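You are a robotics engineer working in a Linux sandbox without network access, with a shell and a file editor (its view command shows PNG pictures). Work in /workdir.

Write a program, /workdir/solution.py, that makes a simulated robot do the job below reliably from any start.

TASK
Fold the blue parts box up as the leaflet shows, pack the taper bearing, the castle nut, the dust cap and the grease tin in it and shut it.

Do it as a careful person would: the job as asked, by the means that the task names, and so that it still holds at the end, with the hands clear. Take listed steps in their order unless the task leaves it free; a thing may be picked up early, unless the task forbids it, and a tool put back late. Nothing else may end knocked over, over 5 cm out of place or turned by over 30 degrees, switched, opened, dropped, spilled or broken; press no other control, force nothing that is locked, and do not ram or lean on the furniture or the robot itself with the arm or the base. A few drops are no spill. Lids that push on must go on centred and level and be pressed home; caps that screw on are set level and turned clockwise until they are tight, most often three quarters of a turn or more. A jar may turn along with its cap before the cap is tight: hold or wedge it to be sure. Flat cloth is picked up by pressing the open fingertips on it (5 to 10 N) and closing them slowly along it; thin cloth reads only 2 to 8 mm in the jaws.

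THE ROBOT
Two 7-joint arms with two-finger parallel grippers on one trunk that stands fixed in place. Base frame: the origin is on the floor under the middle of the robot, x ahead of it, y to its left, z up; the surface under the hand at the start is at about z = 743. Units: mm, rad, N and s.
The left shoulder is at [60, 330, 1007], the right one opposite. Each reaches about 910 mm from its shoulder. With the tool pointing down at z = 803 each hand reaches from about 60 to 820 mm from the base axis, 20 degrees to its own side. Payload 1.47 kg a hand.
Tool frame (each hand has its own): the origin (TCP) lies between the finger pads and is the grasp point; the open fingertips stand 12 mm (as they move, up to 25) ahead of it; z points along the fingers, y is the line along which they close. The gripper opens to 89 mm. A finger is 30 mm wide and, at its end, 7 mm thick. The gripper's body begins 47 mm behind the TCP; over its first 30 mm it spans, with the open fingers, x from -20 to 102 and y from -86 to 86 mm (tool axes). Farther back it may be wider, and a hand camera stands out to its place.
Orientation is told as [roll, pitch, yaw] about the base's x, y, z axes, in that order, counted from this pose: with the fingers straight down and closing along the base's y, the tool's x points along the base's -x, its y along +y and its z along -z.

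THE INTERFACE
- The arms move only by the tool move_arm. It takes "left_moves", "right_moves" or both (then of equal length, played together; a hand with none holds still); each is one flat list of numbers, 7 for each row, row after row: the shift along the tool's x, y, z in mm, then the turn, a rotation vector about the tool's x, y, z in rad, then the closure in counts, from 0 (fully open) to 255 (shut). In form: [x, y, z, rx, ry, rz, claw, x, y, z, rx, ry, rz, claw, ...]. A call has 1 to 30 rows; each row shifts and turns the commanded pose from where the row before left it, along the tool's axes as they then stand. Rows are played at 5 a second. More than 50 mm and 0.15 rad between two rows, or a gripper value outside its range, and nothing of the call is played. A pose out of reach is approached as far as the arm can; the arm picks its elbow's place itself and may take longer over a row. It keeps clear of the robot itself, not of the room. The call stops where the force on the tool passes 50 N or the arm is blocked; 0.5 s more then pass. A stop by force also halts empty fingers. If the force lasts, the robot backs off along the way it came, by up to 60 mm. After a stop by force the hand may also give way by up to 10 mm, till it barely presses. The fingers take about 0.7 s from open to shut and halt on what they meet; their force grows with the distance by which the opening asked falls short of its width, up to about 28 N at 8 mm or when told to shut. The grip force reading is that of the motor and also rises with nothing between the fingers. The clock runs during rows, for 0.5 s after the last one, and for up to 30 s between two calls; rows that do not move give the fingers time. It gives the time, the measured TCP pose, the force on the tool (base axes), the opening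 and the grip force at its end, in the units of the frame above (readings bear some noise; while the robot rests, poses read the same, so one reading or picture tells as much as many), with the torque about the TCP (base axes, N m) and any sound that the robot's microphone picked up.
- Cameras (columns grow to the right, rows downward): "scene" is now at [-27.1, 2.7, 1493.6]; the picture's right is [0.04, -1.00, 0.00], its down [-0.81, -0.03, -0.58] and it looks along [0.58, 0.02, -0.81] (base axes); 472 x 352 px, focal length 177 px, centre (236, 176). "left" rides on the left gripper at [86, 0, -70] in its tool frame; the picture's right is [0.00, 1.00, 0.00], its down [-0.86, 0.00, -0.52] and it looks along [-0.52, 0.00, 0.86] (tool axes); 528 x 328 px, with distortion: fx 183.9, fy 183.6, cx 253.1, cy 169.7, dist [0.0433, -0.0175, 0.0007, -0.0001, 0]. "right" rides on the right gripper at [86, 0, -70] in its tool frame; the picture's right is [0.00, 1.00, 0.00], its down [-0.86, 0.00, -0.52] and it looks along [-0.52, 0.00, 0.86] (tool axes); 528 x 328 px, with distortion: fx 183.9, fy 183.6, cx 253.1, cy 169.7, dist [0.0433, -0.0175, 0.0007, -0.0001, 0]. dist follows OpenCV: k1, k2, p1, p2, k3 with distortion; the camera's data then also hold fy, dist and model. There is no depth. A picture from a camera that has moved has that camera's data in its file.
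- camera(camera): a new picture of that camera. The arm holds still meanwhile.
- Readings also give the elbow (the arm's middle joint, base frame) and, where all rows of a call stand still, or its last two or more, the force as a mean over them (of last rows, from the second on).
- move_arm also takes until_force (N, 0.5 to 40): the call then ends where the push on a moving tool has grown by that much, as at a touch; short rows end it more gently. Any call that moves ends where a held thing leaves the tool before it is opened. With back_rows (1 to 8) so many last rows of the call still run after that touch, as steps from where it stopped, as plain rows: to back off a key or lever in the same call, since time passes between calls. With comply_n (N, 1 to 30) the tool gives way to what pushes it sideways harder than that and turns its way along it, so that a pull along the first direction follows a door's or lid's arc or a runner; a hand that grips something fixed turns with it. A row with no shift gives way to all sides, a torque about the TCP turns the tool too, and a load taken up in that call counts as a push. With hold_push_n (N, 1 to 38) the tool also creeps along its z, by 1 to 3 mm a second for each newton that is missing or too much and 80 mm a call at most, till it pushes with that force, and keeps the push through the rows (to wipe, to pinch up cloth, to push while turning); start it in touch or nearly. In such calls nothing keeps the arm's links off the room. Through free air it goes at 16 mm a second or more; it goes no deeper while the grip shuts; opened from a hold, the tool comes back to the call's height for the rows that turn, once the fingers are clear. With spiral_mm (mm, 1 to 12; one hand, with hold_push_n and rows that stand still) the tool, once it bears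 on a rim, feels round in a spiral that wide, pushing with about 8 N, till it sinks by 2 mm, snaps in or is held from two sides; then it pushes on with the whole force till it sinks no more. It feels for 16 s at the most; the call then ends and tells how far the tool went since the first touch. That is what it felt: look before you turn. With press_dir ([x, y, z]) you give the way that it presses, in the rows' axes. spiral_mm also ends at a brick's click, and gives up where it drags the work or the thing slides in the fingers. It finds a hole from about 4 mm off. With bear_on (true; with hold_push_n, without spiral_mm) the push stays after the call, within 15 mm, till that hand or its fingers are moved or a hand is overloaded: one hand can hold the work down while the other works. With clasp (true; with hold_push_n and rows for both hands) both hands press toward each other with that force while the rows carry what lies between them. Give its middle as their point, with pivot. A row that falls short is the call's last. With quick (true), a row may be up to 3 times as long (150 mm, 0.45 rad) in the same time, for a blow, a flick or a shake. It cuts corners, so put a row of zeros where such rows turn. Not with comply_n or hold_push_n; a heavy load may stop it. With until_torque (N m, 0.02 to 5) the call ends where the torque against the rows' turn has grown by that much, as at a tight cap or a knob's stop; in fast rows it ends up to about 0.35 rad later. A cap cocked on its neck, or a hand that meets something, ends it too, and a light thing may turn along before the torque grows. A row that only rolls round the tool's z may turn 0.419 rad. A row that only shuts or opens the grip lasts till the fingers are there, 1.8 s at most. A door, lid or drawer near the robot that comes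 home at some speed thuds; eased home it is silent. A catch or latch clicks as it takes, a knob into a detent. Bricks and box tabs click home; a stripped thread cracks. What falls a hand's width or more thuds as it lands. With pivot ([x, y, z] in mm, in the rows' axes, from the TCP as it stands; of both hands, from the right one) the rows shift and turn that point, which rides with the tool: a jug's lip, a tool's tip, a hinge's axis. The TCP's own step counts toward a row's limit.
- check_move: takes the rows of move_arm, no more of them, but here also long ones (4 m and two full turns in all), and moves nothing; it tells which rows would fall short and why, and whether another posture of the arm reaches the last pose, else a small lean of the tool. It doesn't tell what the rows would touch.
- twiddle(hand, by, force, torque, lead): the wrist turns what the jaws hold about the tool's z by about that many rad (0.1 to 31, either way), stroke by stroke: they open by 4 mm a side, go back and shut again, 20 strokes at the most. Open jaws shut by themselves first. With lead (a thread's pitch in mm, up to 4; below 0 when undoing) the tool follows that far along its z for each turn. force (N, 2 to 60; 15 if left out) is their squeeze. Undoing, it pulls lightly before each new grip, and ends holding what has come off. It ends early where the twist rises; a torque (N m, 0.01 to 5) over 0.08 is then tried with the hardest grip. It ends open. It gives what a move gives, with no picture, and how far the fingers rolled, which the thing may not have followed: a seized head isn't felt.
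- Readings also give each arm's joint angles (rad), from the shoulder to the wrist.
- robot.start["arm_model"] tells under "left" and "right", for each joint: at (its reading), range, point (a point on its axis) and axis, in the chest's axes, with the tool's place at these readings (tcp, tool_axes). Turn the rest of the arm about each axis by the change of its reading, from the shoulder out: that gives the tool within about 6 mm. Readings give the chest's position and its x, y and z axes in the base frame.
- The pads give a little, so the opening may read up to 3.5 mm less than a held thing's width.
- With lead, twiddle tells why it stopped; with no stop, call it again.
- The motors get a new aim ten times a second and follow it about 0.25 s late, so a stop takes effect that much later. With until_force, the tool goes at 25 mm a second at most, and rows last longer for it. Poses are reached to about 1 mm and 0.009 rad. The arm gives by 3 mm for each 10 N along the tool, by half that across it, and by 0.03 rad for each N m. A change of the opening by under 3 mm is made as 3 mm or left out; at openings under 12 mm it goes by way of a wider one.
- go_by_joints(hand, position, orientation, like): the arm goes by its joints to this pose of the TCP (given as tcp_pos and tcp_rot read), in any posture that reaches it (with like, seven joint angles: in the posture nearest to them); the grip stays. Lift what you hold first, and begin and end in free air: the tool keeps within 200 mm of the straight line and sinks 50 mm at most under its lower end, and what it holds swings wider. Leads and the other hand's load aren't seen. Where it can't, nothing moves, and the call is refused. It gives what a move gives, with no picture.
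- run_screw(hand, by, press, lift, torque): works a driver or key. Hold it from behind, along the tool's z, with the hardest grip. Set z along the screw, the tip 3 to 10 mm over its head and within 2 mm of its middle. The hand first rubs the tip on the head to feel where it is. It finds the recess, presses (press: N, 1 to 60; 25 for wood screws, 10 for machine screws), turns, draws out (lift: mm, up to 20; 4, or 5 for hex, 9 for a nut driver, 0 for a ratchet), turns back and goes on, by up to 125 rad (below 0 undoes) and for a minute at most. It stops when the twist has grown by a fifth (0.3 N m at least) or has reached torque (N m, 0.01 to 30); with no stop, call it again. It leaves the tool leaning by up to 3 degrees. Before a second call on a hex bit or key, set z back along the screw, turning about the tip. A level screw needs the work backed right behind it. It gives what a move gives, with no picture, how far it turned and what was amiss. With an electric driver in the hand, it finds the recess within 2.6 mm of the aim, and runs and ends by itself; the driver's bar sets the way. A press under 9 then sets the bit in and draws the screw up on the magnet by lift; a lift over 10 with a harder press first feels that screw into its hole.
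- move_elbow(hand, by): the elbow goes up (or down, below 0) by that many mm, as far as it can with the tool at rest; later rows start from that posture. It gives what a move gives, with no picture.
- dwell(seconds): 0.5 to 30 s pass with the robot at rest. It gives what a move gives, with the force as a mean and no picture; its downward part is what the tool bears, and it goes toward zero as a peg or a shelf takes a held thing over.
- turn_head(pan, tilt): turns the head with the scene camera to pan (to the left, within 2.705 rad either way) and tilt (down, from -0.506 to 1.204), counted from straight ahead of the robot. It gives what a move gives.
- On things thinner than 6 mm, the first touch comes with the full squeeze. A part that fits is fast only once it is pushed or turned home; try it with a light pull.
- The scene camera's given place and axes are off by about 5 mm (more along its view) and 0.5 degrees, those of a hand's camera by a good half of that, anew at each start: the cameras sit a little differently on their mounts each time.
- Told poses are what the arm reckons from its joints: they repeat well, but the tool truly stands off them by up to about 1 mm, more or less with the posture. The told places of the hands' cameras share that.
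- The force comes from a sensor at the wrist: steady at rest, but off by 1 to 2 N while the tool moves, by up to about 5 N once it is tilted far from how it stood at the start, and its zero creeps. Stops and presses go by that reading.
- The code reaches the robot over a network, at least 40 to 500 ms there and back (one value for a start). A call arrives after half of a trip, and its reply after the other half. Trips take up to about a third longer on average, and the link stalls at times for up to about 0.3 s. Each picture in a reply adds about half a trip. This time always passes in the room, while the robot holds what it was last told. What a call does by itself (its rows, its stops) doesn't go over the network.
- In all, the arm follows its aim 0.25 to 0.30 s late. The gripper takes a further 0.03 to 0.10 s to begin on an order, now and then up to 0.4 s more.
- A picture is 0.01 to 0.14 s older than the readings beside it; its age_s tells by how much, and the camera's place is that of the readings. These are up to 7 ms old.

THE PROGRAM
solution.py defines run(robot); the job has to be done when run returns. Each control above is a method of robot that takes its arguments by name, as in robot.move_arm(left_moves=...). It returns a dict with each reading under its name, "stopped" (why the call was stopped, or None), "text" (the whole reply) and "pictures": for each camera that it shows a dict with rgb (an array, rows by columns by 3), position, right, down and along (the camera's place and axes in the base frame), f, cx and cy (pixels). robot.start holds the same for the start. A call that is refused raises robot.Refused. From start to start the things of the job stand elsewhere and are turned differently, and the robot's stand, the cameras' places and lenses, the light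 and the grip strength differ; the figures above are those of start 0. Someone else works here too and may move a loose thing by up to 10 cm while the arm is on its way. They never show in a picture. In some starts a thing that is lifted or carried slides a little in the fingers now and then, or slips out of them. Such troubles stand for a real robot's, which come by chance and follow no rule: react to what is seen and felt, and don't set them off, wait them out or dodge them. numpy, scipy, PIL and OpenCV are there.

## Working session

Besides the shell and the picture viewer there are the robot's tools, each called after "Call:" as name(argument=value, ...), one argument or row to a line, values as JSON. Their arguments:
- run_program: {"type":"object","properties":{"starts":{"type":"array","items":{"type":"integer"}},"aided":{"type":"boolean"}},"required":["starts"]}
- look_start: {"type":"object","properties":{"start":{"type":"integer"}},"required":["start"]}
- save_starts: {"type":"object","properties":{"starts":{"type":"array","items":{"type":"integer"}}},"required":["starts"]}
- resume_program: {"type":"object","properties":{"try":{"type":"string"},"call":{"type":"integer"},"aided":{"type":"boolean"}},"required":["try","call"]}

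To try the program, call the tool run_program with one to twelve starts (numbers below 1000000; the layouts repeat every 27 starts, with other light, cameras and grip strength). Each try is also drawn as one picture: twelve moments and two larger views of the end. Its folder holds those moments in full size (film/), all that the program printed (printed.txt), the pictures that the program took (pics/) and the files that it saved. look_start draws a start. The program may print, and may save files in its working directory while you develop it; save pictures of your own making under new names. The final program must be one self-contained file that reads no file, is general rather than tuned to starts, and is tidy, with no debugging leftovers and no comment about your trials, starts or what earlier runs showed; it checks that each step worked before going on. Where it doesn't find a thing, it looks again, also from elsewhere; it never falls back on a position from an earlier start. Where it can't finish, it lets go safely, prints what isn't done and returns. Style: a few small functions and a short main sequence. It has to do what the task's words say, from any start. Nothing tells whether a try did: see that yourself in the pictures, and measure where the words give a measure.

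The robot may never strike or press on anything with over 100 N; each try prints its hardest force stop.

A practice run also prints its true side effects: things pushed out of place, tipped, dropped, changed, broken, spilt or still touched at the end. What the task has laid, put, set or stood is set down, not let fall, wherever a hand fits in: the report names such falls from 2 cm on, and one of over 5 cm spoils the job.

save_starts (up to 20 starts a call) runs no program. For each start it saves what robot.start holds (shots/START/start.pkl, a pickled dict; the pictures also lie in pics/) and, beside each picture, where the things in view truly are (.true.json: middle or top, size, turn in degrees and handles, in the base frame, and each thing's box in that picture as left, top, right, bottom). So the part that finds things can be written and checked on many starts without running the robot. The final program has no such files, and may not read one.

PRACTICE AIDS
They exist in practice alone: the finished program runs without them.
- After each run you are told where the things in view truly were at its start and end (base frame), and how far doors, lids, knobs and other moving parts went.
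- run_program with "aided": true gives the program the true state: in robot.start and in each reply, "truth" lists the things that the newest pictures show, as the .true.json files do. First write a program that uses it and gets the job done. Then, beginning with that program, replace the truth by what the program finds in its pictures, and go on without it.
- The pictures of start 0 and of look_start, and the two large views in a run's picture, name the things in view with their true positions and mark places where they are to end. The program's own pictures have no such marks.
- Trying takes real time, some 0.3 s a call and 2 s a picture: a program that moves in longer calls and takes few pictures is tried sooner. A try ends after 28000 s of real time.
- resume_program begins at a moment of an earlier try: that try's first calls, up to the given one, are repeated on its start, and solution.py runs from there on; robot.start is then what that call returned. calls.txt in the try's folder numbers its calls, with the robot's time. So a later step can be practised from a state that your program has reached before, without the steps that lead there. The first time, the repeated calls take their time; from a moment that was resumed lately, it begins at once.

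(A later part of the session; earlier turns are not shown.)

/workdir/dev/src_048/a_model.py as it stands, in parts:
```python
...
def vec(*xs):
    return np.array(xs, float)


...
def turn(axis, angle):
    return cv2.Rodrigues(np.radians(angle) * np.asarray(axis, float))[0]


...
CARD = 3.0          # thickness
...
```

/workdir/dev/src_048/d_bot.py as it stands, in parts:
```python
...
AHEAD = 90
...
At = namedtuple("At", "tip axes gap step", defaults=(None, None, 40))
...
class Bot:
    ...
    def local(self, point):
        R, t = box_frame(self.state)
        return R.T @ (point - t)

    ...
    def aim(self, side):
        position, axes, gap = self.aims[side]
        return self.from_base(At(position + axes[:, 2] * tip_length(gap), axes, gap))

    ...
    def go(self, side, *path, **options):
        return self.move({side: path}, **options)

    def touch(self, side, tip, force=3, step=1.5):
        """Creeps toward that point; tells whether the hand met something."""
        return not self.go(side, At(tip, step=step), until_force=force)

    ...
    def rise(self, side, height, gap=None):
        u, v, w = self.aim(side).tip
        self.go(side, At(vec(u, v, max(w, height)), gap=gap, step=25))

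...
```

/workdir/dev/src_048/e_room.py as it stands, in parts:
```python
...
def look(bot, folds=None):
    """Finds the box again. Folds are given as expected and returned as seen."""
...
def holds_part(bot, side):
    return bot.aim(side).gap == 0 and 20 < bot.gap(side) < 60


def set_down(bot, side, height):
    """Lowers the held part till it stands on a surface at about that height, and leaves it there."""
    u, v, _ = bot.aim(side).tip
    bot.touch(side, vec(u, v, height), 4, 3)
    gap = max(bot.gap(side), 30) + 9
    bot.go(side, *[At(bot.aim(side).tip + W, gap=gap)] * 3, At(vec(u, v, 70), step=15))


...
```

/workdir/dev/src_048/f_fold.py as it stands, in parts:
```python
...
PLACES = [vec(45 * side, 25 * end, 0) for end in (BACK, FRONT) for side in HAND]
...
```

View /workdir/runs/048_start40/film.png

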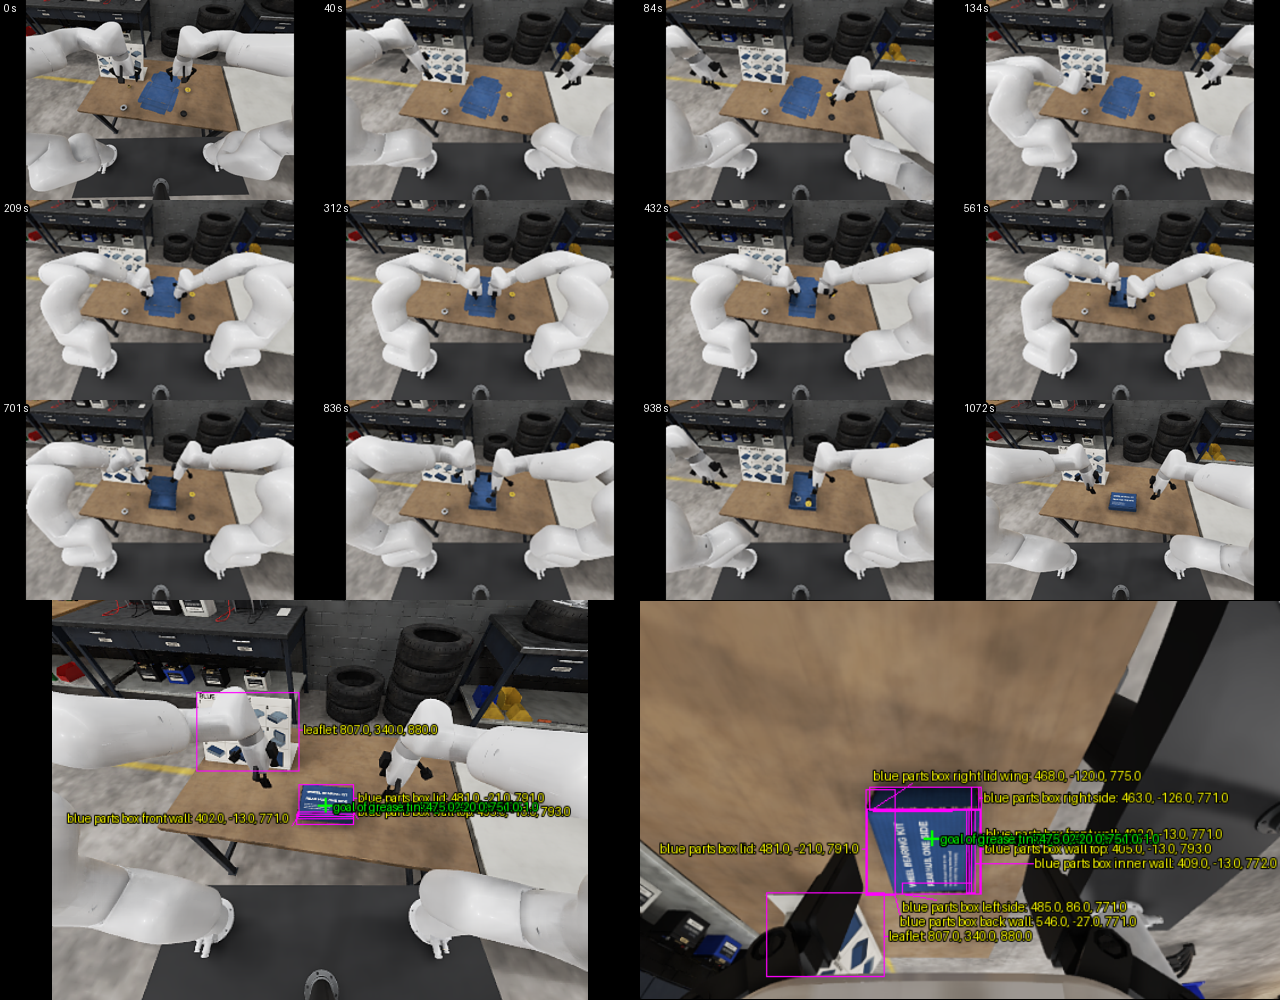

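Call:
run_program(
  starts=[27,33,36,38,42,43,44,45],
  aided=true,
)

```text
start 27: the program ran to its end; ended at 907 s after 458 calls; force stops 0; side effects: none; picture: runs/049_start27/film.png
truly, at the start (base frame, mm): blue parts box middle [503.0, 15.0, 747.0], turned -67.0 degrees; taper bearing middle [446.0, 280.0, 754.0], turned 170.0 degrees; blue parts box inside top [505.0, 16.0, 749.0], turned -67.0 degrees; castle nut middle [623.0, 305.0, 755.0], turned -115.0 degrees; dust cap middle [452.0, -230.0, 755.0], turned -72.0 degrees; grease tin middle [609.0, -179.0, 755.0], turned 7.0 degrees; blue parts box left back ear middle [538.0, 169.0, 747.0], turned to 0.0 degrees (shut 90.0, open 0.0); blue parts box left side middle [453.0, 133.0, 747.0], turned to 0.0 degrees (shut 90.0, open 0.0); blue parts box left lid wing middle [626.0, 196.0, 747.0], turned to 0.0 degrees (shut 90.0, open 0.0); blue parts box left front ear middle [365.0, 95.0, 747.0], turned to -0.0 degrees (shut 90.0, open 0.0); blue parts box right front ear middle [467.0, -140.0, 747.0], turned to -0.0 degrees (shut 90.0, open 0.0); blue parts box back wall middle [589.0, 52.0, 747.0], turned to -0.0 degrees (shut 90.0, open 0.0); blue parts box right side middle [554.0, -103.0, 747.0], turned to 0.0 degrees (shut 90.0, open 0.0); blue parts box inner wall middle [372.0, -41.0, 747.0], turned to 0.0 degrees (shut 90.0, open 0.0); blue parts box wall top middle [395.0, -32.0, 747.0], turned to -0.0 degrees (shut 90.0, open 0.0); blue parts box front wall middle [418.0, -22.0, 747.0], turned to -0.0 degrees (shut 90.0, open 0.0)
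truly, at the end (base frame, mm): blue parts box inside top [497.0, -1.0, 749.0], turned -92.0 degrees; blue parts box right side middle [492.0, -108.0, 769.0], turned to 90.1 degrees (shut 90.0, open 0.0); blue parts box right lid wing middle [497.0, -103.0, 772.0], turned to 92.6 degrees (shut 90.0, open 0.0); blue parts box left side middle [499.0, 105.0, 769.0], turned to 89.9 degrees (shut 90.0, open 0.0); blue parts box left lid wing middle [504.0, 100.0, 772.0], turned to 90.8 degrees (shut 90.0, open 0.0); blue parts box wall top middle [427.0, 1.0, 790.0], turned to 89.7 degrees (shut 90.0, open 0.0); blue parts box lid middle [503.0, -2.0, 788.0], turned to 94.9 degrees (shut 90.0, open 0.0); blue parts box inner wall middle [431.0, 1.0, 769.0], turned to 89.4 degrees (shut 90.0, open 0.0); blue parts box front wall middle [424.0, 1.0, 769.0], turned to 89.3 degrees (shut 90.0, open 0.0); blue parts box back wall middle [568.0, -4.0, 769.0], turned to 87.2 degrees (shut 90.0, open 0.0); leaflet middle [771.0, 454.0, 879.0], turned -90.0 degrees
truly, parts that move: blue parts box left back ear turns from 90 (shut) to 0 (open) degrees: 0 at the start, -73.9 to 144.5 on the way, 89.3 at the end; blue parts box left side turns from 90 (shut) to 0 (open) degrees: 0 at the start, 0 to 159.2 on the way, 89.9 at the end; blue parts box left lid wing turns from 90 (shut) to 0 (open) degrees: 0 at the start, -0.5 to 156.8 on the way, 90.8 at the end; blue parts box left front ear turns from 90 (shut) to 0 (open) degrees: -0 at the start, -73.9 to 145 on the way, 89.5 at the end; blue parts box right front ear turns from 90 (shut) to 0 (open) degrees: -0 at the start, -75.4 to 144 on the way, 89.5 at the end; blue parts box back wall turns from 90 (shut) to 0 (open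) degrees: -0 at the start, -0.9 to 90.6 on the way, 87.2 at the end; blue parts box right side turns from 90 (shut) to 0 (open) degrees: 0 at the start, 0 to 159.7 on the way, 90.1 at the end; blue parts box inner wall turns from 90 (shut) to 0 (open) degrees: 0 at the start, 0 to 109 on the way, 89.4 at the end
The box is folded, packed and shut.

start 33: the program ran to its end; ended at 927 s after 471 calls; force stops 0; side effects: none; picture: runs/049_start33/film.png
truly, at the start (base frame, mm): blue parts box middle [552.0, 0.0, 747.0], turned -93.0 degrees; taper bearing middle [421.0, 198.0, 753.0], turned -180.0 degrees; blue parts box inside top [554.0, 0.0, 748.0], turned -93.0 degrees; castle nut middle [563.0, 228.0, 754.0], turned -102.0 degrees; dust cap middle [440.0, -204.0, 754.0], turned 78.0 degrees; grease tin middle [543.0, -240.0, 754.0], turned 5.0 degrees; blue parts box right front ear middle [450.0, -123.0, 747.0], turned to -0.0 degrees (shut 90.0, open 0.0); blue parts box right side middle [545.0, -128.0, 747.0], turned to 0.0 degrees (shut 90.0, open 0.0); blue parts box left front ear middle [463.0, 133.0, 747.0], turned to -0.0 degrees (shut 90.0, open 0.0); blue parts box left side middle [558.0, 128.0, 747.0], turned to 0.0 degrees (shut 90.0, open 0.0); blue parts box wall top middle [434.0, 6.0, 747.0], turned to -0.0 degrees (shut 90.0, open 0.0); blue parts box inner wall middle [409.0, 8.0, 747.0], turned to 0.0 degrees (shut 90.0, open 0.0); blue parts box front wall middle [459.0, 5.0, 747.0], turned to -0.0 degrees (shut 90.0, open 0.0); blue parts box right back ear middle [638.0, -132.0, 747.0], turned to 0.0 degrees (shut 90.0, open 0.0); blue parts box left back ear middle [651.0, 124.0, 747.0], turned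 to 0.0 degrees (shut 90.0, open 0.0); blue parts box back wall middle [645.0, -4.0, 747.0], turned to -0.0 degrees (shut 90.0, open 0.0)
truly, at the end (base frame, mm): blue parts box inside top [473.0, 1.0, 748.0], turned -93.0 degrees; blue parts box right side middle [466.0, -105.0, 768.0], turned to 90.6 degrees (shut 90.0, open 0.0); blue parts box left side middle [477.0, 107.0, 768.0], turned to 90.6 degrees (shut 90.0, open 0.0); blue parts box right lid wing middle [471.0, -100.0, 772.0], turned to 93.8 degrees (shut 90.0, open 0.0); blue parts box left lid wing middle [481.0, 102.0, 772.0], turned to 93.8 degrees (shut 90.0, open 0.0); blue parts box wall top middle [403.0, 5.0, 790.0], turned to 86.8 degrees (shut 90.0, open 0.0); blue parts box lid middle [479.0, 1.0, 788.0], turned to 94.4 degrees (shut 90.0, open 0.0); blue parts box inner wall middle [407.0, 4.0, 769.0], turned to 92.2 degrees (shut 90.0, open 0.0); blue parts box front wall middle [400.0, 5.0, 768.0], turned to 89.3 degrees (shut 90.0, open 0.0); blue parts box back wall middle [544.0, -2.0, 768.0], turned to 87.2 degrees (shut 90.0, open 0.0); leaflet middle [792.0, 380.0, 878.0], turned -70.0 degrees
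truly, parts that move: blue parts box right front ear turns from 90 (shut) to 0 (open) degrees: -0 at the start, -75.9 to 141.9 on the way, 89.6 at the end; blue parts box right side turns from 90 (shut) to 0 (open) degrees: 0 at the start, 0 to 159.8 on the way, 90.6 at the end; blue parts box left front ear turns from 90 (shut) to 0 (open) degrees: -0 at the start, -74.9 to 142.8 on the way, 89.6 at the end; blue parts box left side turns from 90 (shut) to 0 (open) degrees: 0 at the start, 0 to 159.5 on the way, 90.6 at the end; blue parts box wall top turns from 90 (shut) to 0 (open) degrees: -0 at the start, -0 to 98.1 on the way, 86.8 at the end; blue parts box inner wall turns from 90 (shut) to 0 (open) degrees: 0 at the start, 0 to 109 on the way, 92.2 at the end; blue parts box front wall turns from 90 (shut) to 0 (open) degrees: -0 at the start, -0 to 90.6 on the way, 89.3 at the end; blue parts box right back ear turns from 90 (shut) to 0 (open) degrees: 0 at the start, -75.8 to 148.7 on the way, 89.4 at the end
The box is folded, packed and shut.

start 36: the program ran to its end; ended at 888 s after 439 calls; force stops 0; side effects: none; picture: runs/049_start36/film.png
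truly, at the start (base frame, mm): blue parts box middle [524.0, 79.0, 750.0], turned -125.0 degrees; taper bearing middle [498.0, 340.0, 756.0], turned 8.0 degrees; blue parts box inside top [525.0, 78.0, 751.0], turned -125.0 degrees; castle nut middle [424.0, 319.0, 757.0], turned 132.0 degrees; dust cap middle [490.0, -136.0, 757.0], turned 162.0 degrees; grease tin middle [594.0, -256.0, 757.0], turned -133.0 degrees; blue parts box inner wall middle [407.0, 162.0, 750.0], turned to 0.0 degrees (shut 90.0, open 0.0); blue parts box wall top middle [427.0, 148.0, 750.0], turned to -0.0 degrees (shut 90.0, open 0.0); blue parts box front wall middle [448.0, 133.0, 750.0], turned to -0.0 degrees (shut 90.0, open 0.0); blue parts box left front ear middle [520.0, 239.0, 750.0], turned to -0.0 degrees (shut 90.0, open 0.0); blue parts box right side middle [449.0, -25.0, 750.0], turned to 0.0 degrees (shut 90.0, open 0.0); blue parts box right back ear middle [525.0, -79.0, 750.0], turned to 0.0 degrees (shut 90.0, open 0.0); blue parts box right front ear middle [372.0, 30.0, 750.0], turned to -0.0 degrees (shut 90.0, open 0.0); blue parts box right lid wing middle [605.0, -124.0, 750.0], turned to 0.0 degrees (shut 90.0, open 0.0); blue parts box left side middle [598.0, 183.0, 750.0], turned to 0.0 degrees (shut 90.0, open 0.0); blue parts box back wall middle [600.0, 25.0, 750.0], turned to -0.0 degrees (shut 90.0, open 0.0)
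truly, at the end (base frame, mm): blue parts box inside top [470.0, 3.0, 751.0], turned -94.0 degrees; blue parts box right side middle [461.0, -102.0, 771.0], turned to 90.6 degrees (shut 90.0, open 0.0); blue parts box right lid wing middle [466.0, -98.0, 774.0], turned to 93.5 degrees (shut 90.0, open 0.0); blue parts box left side middle [477.0, 109.0, 771.0], turned to 90.6 degrees (shut 90.0, open 0.0); blue parts box left lid wing middle [481.0, 104.0, 774.0], turned to 93.6 degrees (shut 90.0, open 0.0); blue parts box wall top middle [400.0, 9.0, 793.0], turned to 87.0 degrees (shut 90.0, open 0.0); blue parts box lid middle [476.0, 3.0, 790.0], turned to 95.0 degrees (shut 90.0, open 0.0); blue parts box inner wall middle [404.0, 8.0, 772.0], turned to 92.1 degrees (shut 90.0, open 0.0); blue parts box front wall middle [397.0, 9.0, 771.0], turned to 89.3 degrees (shut 90.0, open 0.0); blue parts box back wall middle [541.0, -2.0, 771.0], turned to 87.2 degrees (shut 90.0, open 0.0)
truly, parts that move: blue parts box inner wall turns from 90 (shut) to 0 (open) degrees: 0 at the start, 0 to 108.6 on the way, 92.1 at the end; blue parts box wall top turns from 90 (shut) to 0 (open) degrees: -0 at the start, -0 to 98.5 on the way, 87 at the end; blue parts box front wall turns from 90 (shut) to 0 (open) degrees: -0 at the start, -0 to 90.6 on the way, 89.3 at the end; blue parts box left front ear turns from 90 (shut) to 0 (open) degrees: -0 at the start, -75.1 to 144 on the way, 89.6 at the end; blue parts box right side turns from 90 (shut) to 0 (open) degrees: 0 at the start, 0 to 159.2 on the way, 90.6 at the end; blue parts box right back ear turns from 90 (shut) to 0 (open) degrees: 0 at the start, -74 to 146.1 on the way, 89.4 at the end; blue parts box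 right front ear turns from 90 (shut) to 0 (open) degrees: -0 at the start, -74.1 to 144.4 on the way, 89.6 at the end; blue parts box right lid wing turns from 90 (shut) to 0 (open) degrees: 0 at the start, -1.3 to 161.3 on the way, 93.5 at the end
The box is folded, packed and shut.

start 38: the program ran to its end; ended at 1098 s after 469 calls; force stops 0; side effects: none; picture: runs/049_start38/film.png
truly, at the start (base frame, mm): blue parts box middle [568.0, 88.0, 735.0], turned -72.0 degrees; taper bearing middle [447.0, 360.0, 742.0], turned 149.0 degrees; blue parts box inside top [569.0, 89.0, 737.0], turned -72.0 degrees; castle nut middle [535.0, 332.0, 743.0], turned 14.0 degrees; dust cap middle [736.0, -144.0, 743.0], turned -67.0 degrees; grease tin middle [605.0, -176.0, 743.0], turned -67.0 degrees; blue parts box right front ear middle [516.0, -63.0, 735.0], turned to -0.0 degrees (shut 90.0, open 0.0); blue parts box right side middle [607.0, -34.0, 735.0], turned to 0.0 degrees (shut 90.0, open 0.0); blue parts box left front ear middle [438.0, 181.0, 735.0], turned to -0.0 degrees (shut 90.0, open 0.0); blue parts box left side middle [528.0, 210.0, 735.0], turned to 0.0 degrees (shut 90.0, open 0.0); blue parts box inner wall middle [432.0, 45.0, 735.0], turned to 0.0 degrees (shut 90.0, open 0.0); blue parts box wall top middle [455.0, 52.0, 735.0], turned to -0.0 degrees (shut 90.0, open 0.0); blue parts box front wall middle [479.0, 60.0, 735.0], turned to -0.0 degrees (shut 90.0, open 0.0); blue parts box left back ear middle [617.0, 238.0, 735.0], turned to 0.0 degrees (shut 90.0, open 0.0); blue parts box right back ear middle [695.0, -5.0, 735.0], turned to 0.0 degrees (shut 90.0, open 0.0); blue parts box back wall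 middle [656.0, 117.0, 735.0], turned to -0.0 degrees (shut 90.0, open 0.0)
truly, at the end (base frame, mm): blue parts box inside top [473.0, 0.0, 737.0], turned -92.0 degrees; blue parts box right side middle [467.0, -106.0, 757.0], turned to 90.4 degrees (shut 90.0, open 0.0); blue parts box right lid wing middle [472.0, -101.0, 760.0], turned to 96.0 degrees (shut 90.0, open 0.0); blue parts box left side middle [476.0, 106.0, 757.0], turned to 90.1 degrees (shut 90.0, open 0.0); blue parts box left lid wing middle [480.0, 100.0, 760.0], turned to 94.5 degrees (shut 90.0, open 0.0); blue parts box wall top middle [403.0, 3.0, 779.0], turned to 85.9 degrees (shut 90.0, open 0.0); blue parts box lid middle [479.0, 0.0, 776.0], turned to 94.6 degrees (shut 90.0, open 0.0); blue parts box inner wall middle [407.0, 2.0, 758.0], turned to 93.2 degrees (shut 90.0, open 0.0); blue parts box front wall middle [400.0, 3.0, 757.0], turned to 89.3 degrees (shut 90.0, open 0.0); blue parts box back wall middle [544.0, -3.0, 757.0], turned to 87.2 degrees (shut 90.0, open 0.0)
truly, parts that move: blue parts box right front ear turns from 90 (shut) to 0 (open) degrees: -0 at the start, -75.8 to 141.6 on the way, 89.6 at the end; blue parts box right side turns from 90 (shut) to 0 (open) degrees: 0 at the start, 0 to 159.8 on the way, 90.4 at the end; blue parts box left front ear turns from 90 (shut) to 0 (open) degrees: -0 at the start, -75.3 to 142.7 on the way, 89.5 at the end; blue parts box left side turns from 90 (shut) to 0 (open) degrees: 0 at the start, 0 to 159.6 on the way, 90.1 at the end; blue parts box inner wall turns from 90 (shut) to 0 (open) degrees: 0 at the start, 0 to 109.1 on the way, 93.2 at the end; blue parts box wall top turns from 90 (shut) to 0 (open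) degrees: -0 at the start, -0 to 98 on the way, 85.9 at the end; blue parts box front wall turns from 90 (shut) to 0 (open) degrees: -0 at the start, -0 to 90.6 on the way, 89.3 at the end; blue parts box left back ear turns from 90 (shut) to 0 (open) degrees: 0 at the start, -75.3 to 146.9 on the way, 89.4 at the end
The box is folded, packed and shut.

start 42: the program ran to its end; ended at 912 s after 442 calls; force stops 0; side effects: none; picture: runs/049_start42/film.png
truly, at the start (base frame, mm): blue parts box middle [553.0, 82.0, 745.0], turned -66.0 degrees; taper bearing middle [506.0, 316.0, 751.0], turned 116.0 degrees; blue parts box inside top [555.0, 83.0, 746.0], turned -66.0 degrees; castle nut middle [655.0, 371.0, 752.0], turned 159.0 degrees; dust cap middle [459.0, -169.0, 753.0], turned -49.0 degrees; grease tin middle [644.0, -118.0, 752.0], turned -16.0 degrees; blue parts box left side middle [500.0, 199.0, 745.0], turned to 0.0 degrees (shut 90.0, open 0.0); blue parts box left front ear middle [413.0, 159.0, 745.0], turned to -0.0 degrees (shut 90.0, open 0.0); blue parts box left back ear middle [584.0, 237.0, 745.0], turned to 0.0 degrees (shut 90.0, open 0.0); blue parts box front wall middle [468.0, 44.0, 745.0], turned to -0.0 degrees (shut 90.0, open 0.0); blue parts box wall top middle [445.0, 33.0, 745.0], turned to -0.0 degrees (shut 90.0, open 0.0); blue parts box inner wall middle [423.0, 23.0, 745.0], turned to 0.0 degrees (shut 90.0, open 0.0); blue parts box left lid wing middle [672.0, 266.0, 745.0], turned to 0.0 degrees (shut 90.0, open 0.0); blue parts box back wall middle [638.0, 121.0, 745.0], turned to -0.0 degrees (shut 90.0, open 0.0); blue parts box right front ear middle [519.0, -74.0, 745.0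], turned to -0.0 degrees (shut 90.0, open 0.0); blue parts box lid middle [718.0, 157.0, 745.0], turned to 0.0 degrees (shut 90.0, open 0.0)
truly, at the end (base frame, mm): blue parts box inside top [492.0, -1.0, 746.0], turned -89.0 degrees; blue parts box right side middle [492.0, -107.0, 766.0], turned to 90.4 degrees (shut 90.0, open 0.0); blue parts box right lid wing middle [496.0, -102.0, 770.0], turned to 92.0 degrees (shut 90.0, open 0.0); blue parts box left side middle [489.0, 106.0, 766.0], turned to 90.0 degrees (shut 90.0, open 0.0); blue parts box left lid wing middle [494.0, 100.0, 770.0], turned to 94.0 degrees (shut 90.0, open 0.0); blue parts box wall top middle [422.0, -2.0, 788.0], turned to 87.3 degrees (shut 90.0, open 0.0); blue parts box lid middle [497.0, -1.0, 786.0], turned to 94.5 degrees (shut 90.0, open 0.0); blue parts box inner wall middle [425.0, -2.0, 767.0], turned to 91.7 degrees (shut 90.0, open 0.0); blue parts box front wall middle [418.0, -2.0, 766.0], turned to 89.3 degrees (shut 90.0, open 0.0); blue parts box back wall middle [563.0, 0.0, 766.0], turned to 87.2 degrees (shut 90.0, open 0.0)
truly, parts that move: blue parts box left side turns from 90 (shut) to 0 (open) degrees: 0 at the start, 0 to 159.5 on the way, 90 at the end; blue parts box left front ear turns from 90 (shut) to 0 (open) degrees: -0 at the start, -75 to 142.9 on the way, 89.5 at the end; blue parts box left back ear turns from 90 (shut) to 0 (open) degrees: 0 at the start, -75 to 148.1 on the way, 89.3 at the end; blue parts box front wall turns from 90 (shut) to 0 (open) degrees: -0 at the start, -0 to 90.6 on the way, 89.3 at the end; blue parts box wall top turns from 90 (shut) to 0 (open) degrees: -0 at the start, -0 to 98.4 on the way, 87.3 at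 the end; blue parts box inner wall turns from 90 (shut) to 0 (open) degrees: 0 at the start, 0 to 108.7 on the way, 91.7 at the end; blue parts box left lid wing turns from 90 (shut) to 0 (open) degrees: 0 at the start, -0.1 to 162 on the way, 94 at the end; blue parts box back wall turns from 90 (shut) to 0 (open) degrees: -0 at the start, -0.8 to 90.6 on the way, 87.2 at the end
The box is folded, packed and shut.

start 43: the program ran to its end; ended at 1033 s after 464 calls; force stops 0; side effects: none; picture: runs/049_start43/film.png
truly, at the start (base frame, mm): blue parts box middle [574.0, -78.0, 739.0], turned -119.0 degrees; taper bearing middle [604.0, 117.0, 745.0], turned -155.0 degrees; blue parts box inside top [576.0, -79.0, 740.0], turned -119.0 degrees; castle nut middle [500.0, 157.0, 746.0], turned -162.0 degrees; dust cap middle [467.0, -380.0, 747.0], turned 105.0 degrees; grease tin middle [691.0, -440.0, 746.0], turned -73.0 degrees; blue parts box left front ear middle [553.0, 80.0, 739.0], turned to -0.0 degrees (shut 90.0, open 0.0); blue parts box inner wall middle [450.0, -9.0, 739.0], turned to 0.0 degrees (shut 90.0, open 0.0); blue parts box wall top middle [471.0, -21.0, 739.0], turned to -0.0 degrees (shut 90.0, open 0.0); blue parts box front wall middle [493.0, -33.0, 739.0], turned to -0.0 degrees (shut 90.0, open 0.0); blue parts box right side middle [512.0, -190.0, 739.0], turned to 0.0 degrees (shut 90.0, open 0.0); blue parts box right back ear middle [593.0, -235.0, 739.0], turned to 0.0 degrees (shut 90.0, open 0.0); blue parts box right front ear middle [429.0, -144.0, 739.0], turned to -0.0 degrees (shut 90.0, open 0.0); blue parts box left side middle [637.0, 34.0, 739.0], turned to 0.0 degrees (shut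 90.0, open 0.0); blue parts box right lid wing middle [677.0, -271.0, 739.0], turned to 0.0 degrees (shut 90.0, open 0.0); blue parts box left back ear middle [717.0, -12.0, 739.0], turned to 0.0 degrees (shut 90.0, open 0.0)
truly, at the end (base frame, mm): blue parts box inside top [480.0, -2.0, 740.0], turned -93.0 degrees; blue parts box left side middle [484.0, 105.0, 761.0], turned to 89.6 degrees (shut 90.0, open 0.0); blue parts box left lid wing middle [489.0, 99.0, 764.0], turned to 94.1 degrees (shut 90.0, open 0.0); blue parts box right side middle [473.0, -108.0, 761.0], turned to 90.0 degrees (shut 90.0, open 0.0); blue parts box right lid wing middle [478.0, -103.0, 764.0], turned to 94.9 degrees (shut 90.0, open 0.0); blue parts box lid middle [486.0, -2.0, 780.0], turned to 94.4 degrees (shut 90.0, open 0.0); blue parts box wall top middle [410.0, 2.0, 782.0], turned to 87.4 degrees (shut 90.0, open 0.0); blue parts box inner wall middle [414.0, 2.0, 761.0], turned to 91.6 degrees (shut 90.0, open 0.0); blue parts box front wall middle [407.0, 2.0, 761.0], turned to 89.3 degrees (shut 90.0, open 0.0); blue parts box back wall middle [551.0, -6.0, 761.0], turned to 87.2 degrees (shut 90.0, open 0.0)
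truly, parts that move: blue parts box left front ear turns from 90 (shut) to 0 (open) degrees: -0 at the start, -75.8 to 145.6 on the way, 89.5 at the end; blue parts box inner wall turns from 90 (shut) to 0 (open) degrees: 0 at the start, 0 to 108.8 on the way, 91.6 at the end; blue parts box wall top turns from 90 (shut) to 0 (open) degrees: -0 at the start, -0 to 97.8 on the way, 87.4 at the end; blue parts box front wall turns from 90 (shut) to 0 (open) degrees: -0 at the start, -0 to 90.6 on the way, 89.3 at the end; blue parts box right side turns from 90 (shut) to 0 (open) degrees: 0 at the start, 0 to 159.7 on the way, 90 at the end; blue parts box right back ear turns from 90 (shut) to 0 (open) degrees: 0 at the start, -75.4 to 148.4 on the way, 89.3 at the end; blue parts box right front ear turns from 90 (shut) to 0 (open) degrees: -0 at the start, -75.5 to 142.6 on the way, 89.5 at the end; blue parts box left side turns from 90 (shut) to 0 (open) degrees: 0 at the start, 0 to 159.8 on the way, 89.6 at the end
The box is folded, packed and shut.

start 44: the program ran to its end; ended at 934 s after 442 calls; force stops 0; side effects: none; picture: runs/049_start44/film.png
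truly, at the start (base frame, mm): blue parts box middle [589.0, -101.0, 732.0], turned -91.0 degrees; taper bearing middle [478.0, 121.0, 739.0], turned -140.0 degrees; blue parts box inside top [591.0, -101.0, 734.0], turned -91.0 degrees; castle nut middle [626.0, 163.0, 740.0], turned 149.0 degrees; dust cap middle [493.0, -340.0, 740.0], turned -11.0 degrees; grease tin middle [595.0, -423.0, 740.0], turned 12.0 degrees; blue parts box left front ear middle [497.0, 29.0, 732.0], turned to -0.0 degrees (shut 90.0, open 0.0); blue parts box inner wall middle [446.0, -98.0, 732.0], turned to 0.0 degrees (shut 90.0, open 0.0); blue parts box wall top middle [471.0, -98.0, 732.0], turned to -0.0 degrees (shut 90.0, open 0.0); blue parts box front wall middle [496.0, -99.0, 732.0], turned to -0.0 degrees (shut 90.0, open 0.0); blue parts box left side middle [592.0, 27.0, 732.0], turned to 0.0 degrees (shut 90.0, open 0.0)
truly, at the end (base frame, mm): blue parts box right lid wing middle [483.0, -131.0, 757.0], turned to 94.1 degrees (shut 90.0, open 0.0); blue parts box right side middle [478.0, -137.0, 754.0], turned to 90.0 degrees (shut 90.0, open 0.0); blue parts box left side middle [494.0, 76.0, 754.0], turned to 90.3 degrees (shut 90.0, open 0.0); blue parts box left lid wing middle [498.0, 70.0, 757.0], turned to 93.6 degrees (shut 90.0, open 0.0); blue parts box lid middle [493.0, -31.0, 774.0], turned to 94.2 degrees (shut 90.0, open 0.0); blue parts box wall top middle [418.0, -25.0, 775.0], turned to 87.9 degrees (shut 90.0, open 0.0); blue parts box inner wall middle [421.0, -25.0, 755.0], turned to 91.1 degrees (shut 90.0, open 0.0); blue parts box front wall middle [414.0, -25.0, 754.0], turned to 89.3 degrees (shut 90.0, open 0.0); blue parts box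 back wall middle [558.0, -36.0, 754.0], turned to 87.2 degrees (shut 90.0, open 0.0)
truly, parts that move: blue parts box left front ear turns from 90 (shut) to 0 (open) degrees: -0 at the start, -76.6 to 142.9 on the way, 89.5 at the end; blue parts box inner wall turns from 90 (shut) to 0 (open) degrees: 0 at the start, 0 to 108.8 on the way, 91.1 at the end; blue parts box wall top turns from 90 (shut) to 0 (open) degrees: -0 at the start, -0 to 98 on the way, 87.9 at the end; blue parts box front wall turns from 90 (shut) to 0 (open) degrees: -0 at the start, -0 to 90.6 on the way, 89.3 at the end; blue parts box left side turns from 90 (shut) to 0 (open) degrees: 0 at the start, 0 to 160 on the way, 90.3 at the end; blue parts box right front ear turns from 90 (shut) to 0 (open) degrees: -0 at the start, -75.2 to 144.4 on the way, 89.5 at the end; blue parts box right side turns from 90 (shut) to 0 (open) degrees: 0 at the start, 0 to 159.6 on the way, 90 at the end; blue parts box back wall turns from 90 (shut) to 0 (open) degrees: -0 at the start, -0.9 to 90.6 on the way, 87.2 at the end
The box is folded, packed and shut.

start 45: the program ran to its end; ended at 267 s after 148 calls; force stops 0; side effects: none; picture: runs/049_start45/film.png
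truly, at the start (base frame, mm): blue parts box middle [524.0, -83.0, 742.0], turned -85.0 degrees; taper bearing middle [783.0, 234.0, 748.0], turned 105.0 degrees; blue parts box inside top [526.0, -83.0, 743.0], turned -85.0 degrees; castle nut middle [488.0, 126.0, 749.0], turned 178.0 degrees; dust cap middle [576.0, -286.0, 749.0], turned -128.0 degrees; grease tin middle [679.0, -292.0, 749.0], turned -104.0 degrees; blue parts box right front ear middle [441.0, -219.0, 742.0], turned to -0.0 degrees (shut 90.0, open 0.0); blue parts box right side middle [536.0, -211.0, 742.0], turned to 0.0 degrees (shut 90.0, open 0.0); blue parts box left front ear middle [418.0, 36.0, 742.0], turned to -0.0 degrees (shut 90.0, open 0.0); blue parts box left side middle [513.0, 45.0, 742.0], turned to 0.0 degrees (shut 90.0, open 0.0); blue parts box right back ear middle [628.0, -202.0, 742.0], turned to 0.0 degrees (shut 90.0, open 0.0); blue parts box left back ear middle [605.0, 53.0, 742.0], turned to 0.0 degrees (shut 90.0, open 0.0); blue parts box front wall middle [431.0, -92.0, 742.0], turned to -0.0 degrees (shut 90.0, open 0.0); blue parts box wall top middle [407.0, -94.0, 742.0], turned to -0.0 degrees (shut 90.0, open 0.0); blue parts box inner wall middle [382.0, -96.0, 742.0], turned to 0.0 degrees (shut 90.0, open 0.0); blue parts box right lid wing middle [718.0, -184.0, 742.0], turned to 0.0 degrees (shut 90.0, open 0.0)
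truly, at the end (base frame, mm): blue parts box middle [524.0, -83.0, 742.0], turned -85.0 degrees; taper bearing middle [783.0, 234.0, 748.0], turned 105.0 degrees; blue parts box inside top [526.0, -83.0, 743.0], turned -85.0 degrees; castle nut middle [564.0, 249.0, 749.0], turned 170.0 degrees; dust cap middle [576.0, -286.0, 749.0], turned -128.0 degrees; grease tin middle [679.0, -292.0, 749.0], turned -104.0 degrees; leaflet middle [956.0, 280.0, 873.0], turned -104.0 degrees; blue parts box left lid wing middle [697.0, 51.0, 742.0], turned to 0.0 degrees (shut 90.0, open 0.0); blue parts box left back ear middle [605.0, 53.0, 742.0], turned to 0.0 degrees (shut 90.0, open 0.0); blue parts box left side middle [513.0, 45.0, 742.0], turned to -0.0 degrees (shut 90.0, open 0.0); blue parts box lid flap middle [788.0, -59.0, 742.0], turned to 0.0 degrees (shut 90.0, open 0.0); blue parts box lid middle [705.0, -67.0, 742.0], turned to -0.0 degrees (shut 90.0, open 0.0); blue parts box back wall middle [617.0, -75.0, 742.0], turned to -0.0 degrees (shut 90.0, open 0.0); blue parts box right front ear middle [441.0, -219.0, 742.0], turned to -0.0 degrees (shut 90.0, open 0.0); blue parts box left front ear middle [418.0, 36.0, 742.0], turned to -0.0 degrees (shut 90.0, open 0.0)
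truly, parts that move: blue parts box right front ear turns from 90 (shut) to 0 (open) degrees: -0 at the start, -0 to -0 on the way, -0 at the end; blue parts box right side turns from 90 (shut) to 0 (open) degrees: 0 at the start, 0 to 0 on the way, -0 at the end; blue parts box left front ear turns from 90 (shut) to 0 (open) degrees: -0 at the start, -0 to -0 on the way, -0 at the end; blue parts box left side turns from 90 (shut) to 0 (open) degrees: 0 at the start, 0 to 0 on the way, -0 at the end; blue parts box right back ear turns from 90 (shut) to 0 (open) degrees: 0 at the start, 0 to 0 on the way, 0 at the end; blue parts box left back ear turns from 90 (shut) to 0 (open) degrees: 0 at the start, 0 to 0 on the way, 0 at the end; blue parts box front wall turns from 90 (shut) to 0 (open) degrees: -0 at the start, -0 to -0 on the way, -0 at the end; blue parts box wall top turns from 90 (shut) to 0 (open) degrees: -0 at the start, -0 to -0 on the way, 0 at the end
Stopped: could not move the parts out of the way. Not done: make room, fold tray, fold back ears, raise lid, fold lid flaps, pack, shut lid
```

```bash
cd /workdir && cut -c1-170 runs/049_start45/log.txt | sed -n 18,75p; dev/S 049
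```

```text
place [525, -22, -90]
place [510, 0, -90]
 .25 46s survey:570 l [-411.1   14.   289.3] F[-1. -0.  0.] g88.8 
 .26 48s survey:571 l [-557.   -43.6  289.6] F[-0. -1.  0.] g88.8 
 .27 49s survey:570 r [246.2 -44.2 289.7] F[ 1.  0. -0.] g88.8 
 .28 51s survey:571 r [ 379.8 -126.7  289.6] F[0. 0. 0.] g88.8 
fit 31 loose_parts n=563 err [2.1 0.9] -0.1
parts [487. 130.]nut4 [ 573. -286.]cap3 [ 683. -290.]tin4 [789. 237.]ing7
 .32 60s pick_up:692 l [-212.7  -18.1   94.4] F[-0. -0.  0.] g88.8 
parts [488. 122.]nut4
 .34 62s pick_up:697 l [-205.6  -17.3   36.3] F[ 0. -0.  0.] g76.4 
 .35 64s pick_up:698 l [-205.6  -16.6    4.5] F[0. 0. 0.] g76.4 
 .36 65s pick_up:700 l [-205.7  -16.3    4.6] F[0. 0. 0.] g0.0 
 .37 66s pick_up:701 l [-205.8  -17.1   29.4] F[-0. -1. -0.] g0.0 
 .38 69s survey:570 l [-205.5  -16.5  200.1] F[ 0. -0. -0.] g88.4 
 .39 71s survey:571 l [-557.6  -44.3  289.5] F[ 0. -1. -0.] g88.4 
 .40 72s survey:570 r [ 379.5 -127.3  289.6] F[ 0. -0. -0.] g88.8 
 .41 73s survey:571 r [ 379.5 -127.3  289.6] F[ 1. -0. -0.] g88.8 
fit 44 loose_parts n=562 err [2.1 0.8] -0.1
parts [565. 126.]nut4 [790. 237.]ing7 [ 574. -286.]cap2 [ 683. -291.]tin4
 .45 81s pick_up:692 l [-202.    59.2   93.8] F[-0. -0.  0.] g88.4 
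parts [566. 118.]nut5
 .47 84s pick_up:697 l [-194.3   59.7   36.9] F[ 0. -0.  0.] g75.6 
 .48 87s pick_up:698 l [-193.9   59.4    4.6] F[ 0. -0.  0.] g75.6 
 .49 89s pick_up:700 l [-194.1   60.1    3.8] F[-0. -0.  0.] g30.0 
 .50 90s pick_up:701 l [-194.3   60.    28.8] F[-0. -0. -1.] g30.0 
 .51 93s park:725 l [-322.7   71.5   28.8] F[-0. -1. -0.] g30.0 
 .52 96s set_down:712 l [-322.8   71.3    3.5] F[ 0. -0.  0.] g30.0 
 .53 100s set_down:714 l [-324.4   70.3   69. ] F[-0. -0. -0.] g39.2 
 .54 102s survey:570 l [-324.7   70.6  199.6] F[-0. -0.  0.] g88.8 
 .55 104s survey:571 l [-557.9  -44.   289.5] F[-0. -1. -0.] g88.8 
 .56 105s survey:570 r [ 379.5 -127.3  289.6] F[ 1.  0. -0.] g88.8 
 .57 106s survey:571 r [ 379.5 -127.3  289.6] F[ 1.  0. -0.] g88.8 
fit 60 loose_parts n=563 err [2.1 0.9] -0.1
parts [563. 252.]nut3 [ 574. -285.]cap2 [790. 237.]ing7 [ 683. -291.]tin4
 .61 114s pick_up:692 l [-304.5  237.9   73.8] F[ 0. -1.  0.] g88.8 
parts [786. 229.]ing6
 .63 116s pick_up:697 l [-284.7  289.7   37. ] F[ 0. -0. -0.] g76.4 
 .64 119s pick_up:698 l [-284.8  292.3   10.6] F[ 1. -0.  1.] g67.2 
 .65 121s survey:570 l [-284.4  290.5  197.1] F[ 0. -0. -1.] g87.6 
 .66 124s survey:571 l [-557.7  -43.7  288.8] F[-0. -1.  0.] g87.6 
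 .67 125s survey:570 r [ 379.5 -127.3  289.6] F[ 1.  0. -0.] g88.8 
 .68 126s survey:571 r [ 379.5 -127.3  289.6] F[ 1.  0. -0.] g88.8 
fit 71 loose_parts n=560 err [2.  0.8] -0.1
parts [563. 252.]nut3 [ 574. -285.]cap2 [790. 237.]ing7 [ 683. -291.]tin4
 .72 133s pick_up:692 l [-304.7  238.1   74. ] F[ 0. -1.  0.] g88.0 
parts [786. 229.]ing6
 .74 136s pick_up:697 l [-285.2  290.    36.1] F[ 0. -1. -1.] g75.6 
 .75 138s pick_up:698 l [-285.1  289.9   10.4] F[ 0. -1.  0.] g75.6 
 .76 141s survey:570 l [-285.4  288.6  199. ] F[ 1. -1. -1.] g86.8 
 .77 143s survey:571 l [-557.9  -44.1  288.4] F[-0. -0.  0.] g86.8 
 .78 144s survey:570 r [ 379.4 -127.3  289.6] F[1. 0. 0.] g88.8 
 .79 145s survey:571 r [ 379.4 -127.3  289.6] F[ 1.  0. -0.] g88.8 
fit 82 loose_parts n=560 err [2.2 0.9] -0.1
parts [563. 252.]nut4 [ 574. -285.]cap2 [789. 236.]ing6 [ 683. -291.]tin4
 .83 153s pick_up:692 l [-304.8  237.2   73.5] F[ 0. -1. -1.] g86.8 
parts [786. 229.]ing6
 .85 155s pick_up:697 l [-285.5  290.5   36.6] F[ 0. -0. -0.] g76.0 
== runs/049_start27 drag:2 pry:18 fold_ear14 lock_front13 tuck_in7  picks 8
== runs/049_start33 drag:2 pry:18 fold_ear14 lock_front13 tuck_in7  picks 9
== runs/049_start36 drag:3 pry:18 fold_ear14 lock_front13 tuck_in7  picks 6
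== runs/049_start38 drag:2 pry:18 fold_ear14 lock_front13 tuck_in7  picks 9
   >> 65 park stopped in row 6 (right hand): the held thing left the tool; the commanded pose is now the measu
== runs/049_start42 drag:2 pry:18 fold_ear14 lock_front13 tuck_in7  picks 7
   >> 192 lock_front stopped in row 30 (right hand): the held thing left the tool; the commanded pose is now t
== runs/049_start43 drag:2 pry:18 fold_ear14 lock_front13 tuck_in7  picks 9
   >> 401 put_in stopped in row 7 (right hand): the held thing left the tool; the commanded pose is now the me
== runs/049_start44 drag:1 pry:18 fold_ear14 lock_front13 tuck_in7  picks 8
   >> 179 lock_front stopped in row 30 (right hand): the held thing left the tool; the commanded pose is now t
== runs/049_start45 drag:0 pry:0 fold_ear0 lock_front0 tuck_in0  picks 10
FAILED Failed('could not move the parts out of the way') ['make_room:811', 'clear_away:804']
```

```bash
cd /workdir && grep -E 'pick_up:69[78]' runs/049_start45/log.txt | cut -c1-170; sed -n 61,65p runs/049_start45/calls.txt | cut -c1-400; grep -A12 '>> 401' runs/049_start43/log.txt | cut -c1-150;  grep -B3 '>> 401' runs/049_start43/log.txt | cut -c1-150
```

```text
 .34 62s pick_up:697 l [-205.6  -17.3   36.3] F[ 0. -0.  0.] g76.4 
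 .35 64s pick_up:698 l [-205.6  -16.6    4.5] F[0. 0. 0.] g76.4 
 .47 84s pick_up:697 l [-194.3   59.7   36.9] F[ 0. -0.  0.] g75.6 
 .48 87s pick_up:698 l [-193.9   59.4    4.6] F[ 0. -0.  0.] g75.6 
 .63 116s pick_up:697 l [-284.7  289.7   37. ] F[ 0. -0. -0.] g76.4 
 .64 119s pick_up:698 l [-284.8  292.3   10.6] F[ 1. -0.  1.] g67.2 
 .74 136s pick_up:697 l [-285.2  290.    36.1] F[ 0. -1. -1.] g75.6 
 .75 138s pick_up:698 l [-285.1  289.9   10.4] F[ 0. -1.  0.] g75.6 
 .85 155s pick_up:697 l [-285.5  290.5   36.6] F[ 0. -0. -0.] g76.0 
 .86 158s pick_up:698 l [-285.5  290.1   10.8] F[ 0. -1. -0.] g76.0 
 .96 174s pick_up:697 l [-284.9  289.7   36.4] F[ 1. -0. -0.] g75.6 
 .97 177s pick_up:698 l [-285.   289.7   10.4] F[ 0. -1.  0.] g76.0 
 .107 194s pick_up:697 l [-285.5  289.4   37. ] F[-0. -0. -0.] g76.4 
 .108 196s pick_up:698 l [-285.3  290.1   10.7] F[ 0. -1.  0.] g76.4 
 .118 213s pick_up:697 l [-285.2  289.9   36.3] F[ 0. -0. -1.] g75.6 
 .119 216s pick_up:698 l [-285.4  289.7   10.6] F[-0. -1. -0.] g75.6 
 .129 233s pick_up:697 l [-284.8  289.4   36.3] F[ 0. -1. -1.] g76.0 
 .130 235s pick_up:698 l [-285.   289.7   10.4] F[ 0. -0.  0.] g76.0 
 .140 254s pick_up:697 l [-284.8  289.9   37.1] F[ 0. -1. -0.] g76.0 
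 .141 256s pick_up:698 l [-285.1  290.    10.4] F[-0. -1.  0.] g76.0 
61 114.1 s move_arm
62 114.4 s camera
63 116.4 s move_arm
64 119.0 s move_arm
65 121.4 s move_arm
   >> 401 put_in stopped in row 7 (right hand): the held thing left the tool; the commanded pose is now the measured one
 .402 896s put_in:1156 r [ 45.6 -25.7  62.3] F[ 0. -0. -1.] g0.0 
 .403 898s put_in:1162 r [130.1 -20.6 130.1] F[-0. -0. -0.] g0.0 
 .404 902s pack:1174 l [-70.4  -9.4 168.6] F[0. 0. 1.] g88.7 r [ 70.8  -9.9 170.2] F[-0. -0. -1.] g88.7 
fit 406 pack n=310 err [-0.4  2.3] -0.1
 .409 905s survey:570 l [-70.8  -9.9 199.3] F[-0.  0.  0.] g88.7 
 .410 908s survey:571 l [-469.   -68.7  292.3] F[0. 1. 1.] g88.7 
 .411 909s survey:570 r [ 70.3  -9.9 199.7] F[-0. -0. -1.] g88.7 
 .412 911s survey:571 r [470.7 -39.2 292.4] F[ 0. -0. -0.] g88.7 
fit 415 loose_parts n=746 err [0.2 2.4] -0.2
parts [ 614. -323.]tin2
 .416 919s pick_up:692 r [317.2 142.1  95.8] F[-1. -0.  0.] g88.7 
parts [ 611. -322.]tin1
 .399 888s pick_up:701 r [430.8 218.5  31.1] F[-0. -0. -1.] g49.6 
 .400 890s put_in:1155 r [430.7 218.4  64.4] F[-0. -0. -1.] g49.6 
 .401 891s put_in:1156 r [431.3  71.5  61.9] F[-0. -0. -1.] g0.0 
   >> 401 put_in stopped in row 7 (right hand): the held thing left the tool; the commanded pose is now the measured one
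```

```bash
cd /workdir && dev/P <<'EOF'
@@ e
    tip = bot.local(seen[0]) + 5 * W
    bot.go(side, At(tip + 32 * W, gap=76, step=20))
    if bot.touch(side, tip, 5, 4) and bot.tip(side)[2] > 9:
        return None
==>
    slant = back * (-1, -1, 0)      # a leaning finger grips with its lower corner
    tip = bot.local(seen[0]) + 15 * slant + (5 + 11 * np.linalg.norm(slant)) * W
    bot.go(side, At(tip + 32 * W, gap=76, step=20))
    if bot.touch(side, tip, 5, 4) and bot.tip(side)[2] > tip[2] + 4:
        return None
@@ e
    bot.go(side, At(bot.local(place) + 29 * W, axes, step=20))
==>
    bot.go(side, At(bot.local(place) + bot.aim(side).tip * W, axes, step=20))
@@ f
    (u, _, _), axes = bot.aim(side)[:2]
...
        set_down(bot, side, CARD)
==>
    (u, _, w), axes = bot.aim(side)[:2]
    ahead = turn(W, AHEAD - np.degrees(np.arctan2(axes[1, 0], axes[0, 0]))) @ axes
    above = max(places, key=lambda place: side * place[0]) + OVER_WALL * W
    if abs(u) < 160:
        w = OVER_WALL
        bot.rise(side, w)
    bot.go(side, At(vec(u, 0, w), step=25), *[At(vec(170 * np.sign(u), 0, h), ahead, step=25) for h in (w, OVER_WALL)])
    if holds_part(bot, side):
        bot.go(side, At(above, step=25))
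        look(bot)
        bot.go(side, At(above))
        set_down(bot, side, CARD)
@@ f
OPEN_LID = dict(back=43, lid=0)
PLACES
==>
OVER_WALL = 60
PLACES
@@ f
UPRIGHT_V = 73      # where the lid stands while its flaps are folded
==>
UPRIGHT_V = 73                      # where the lid stands while its flaps are folded
OPEN_LID = dict(back=43, lid=0)     # how it lies after that
EOF
grep -n "def put_in" -A22 src/f_fold.py; dev/B
```

```text
330:def put_in(bot, side, places):
331-    """Carries the held part low past the lid, over a side wall and onto the nearest of these places."""
332-    (u, _, w), axes = bot.aim(side)[:2]
333-    ahead = turn(W, AHEAD - np.degrees(np.arctan2(axes[1, 0], axes[0, 0]))) @ axes
334-    above = max(places, key=lambda place: side * place[0]) + OVER_WALL * W
335-    if abs(u) < 160:
336-        w = OVER_WALL
337-        bot.rise(side, w)
338-    bot.go(side, At(vec(u, 0, w), step=25), *[At(vec(170 * np.sign(u), 0, h), ahead, step=25) for h in (w, OVER_WALL)])
339-    if holds_part(bot, side):
340-        bot.go(side, At(above, step=25))
341-        look(bot)
342-        bot.go(side, At(above))
343-        set_down(bot, side, CARD)
344-    bot.go(side, At(vec(130 * side, -20, 130)))
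345-
346-
347-def pack(bot):
348-    places = PLACES
349-    for _ in range(14):
350-        part, *others = sorted(loose_parts(bot, len(places)), key=lambda part: abs(bot.local(part)[0]))
351-        side = pick_up(bot, part, others)
352-        if side and bot.aim(side).axes[2, 2] > -0.98:
1365 lines
```

```bash
cd /workdir && dev/P <<'EOF'
@@ f
    if abs(u) < 160:
...
        look(bot)
        bot.go(side, At(above))
==>
    low, beside = w if abs(u) > 160 else OVER_WALL, 170 * np.sign(u) * U
    bot.rise(side, low)
    bot.go(side, At(vec(u, 0, low), step=25), At(beside + low * W, ahead, step=25),
           *[At(beside + OVER_WALL * W, step=25)] * 2, At(above, step=25))
    if holds_part(bot, side):
        look(bot)
        bot.go(side, At(above))
@@ e
At(tip + 24 * W, step=8))
==>
At(tip + 27 * W, step=9))
EOF
dev/B
```

```text
1364 lines
```

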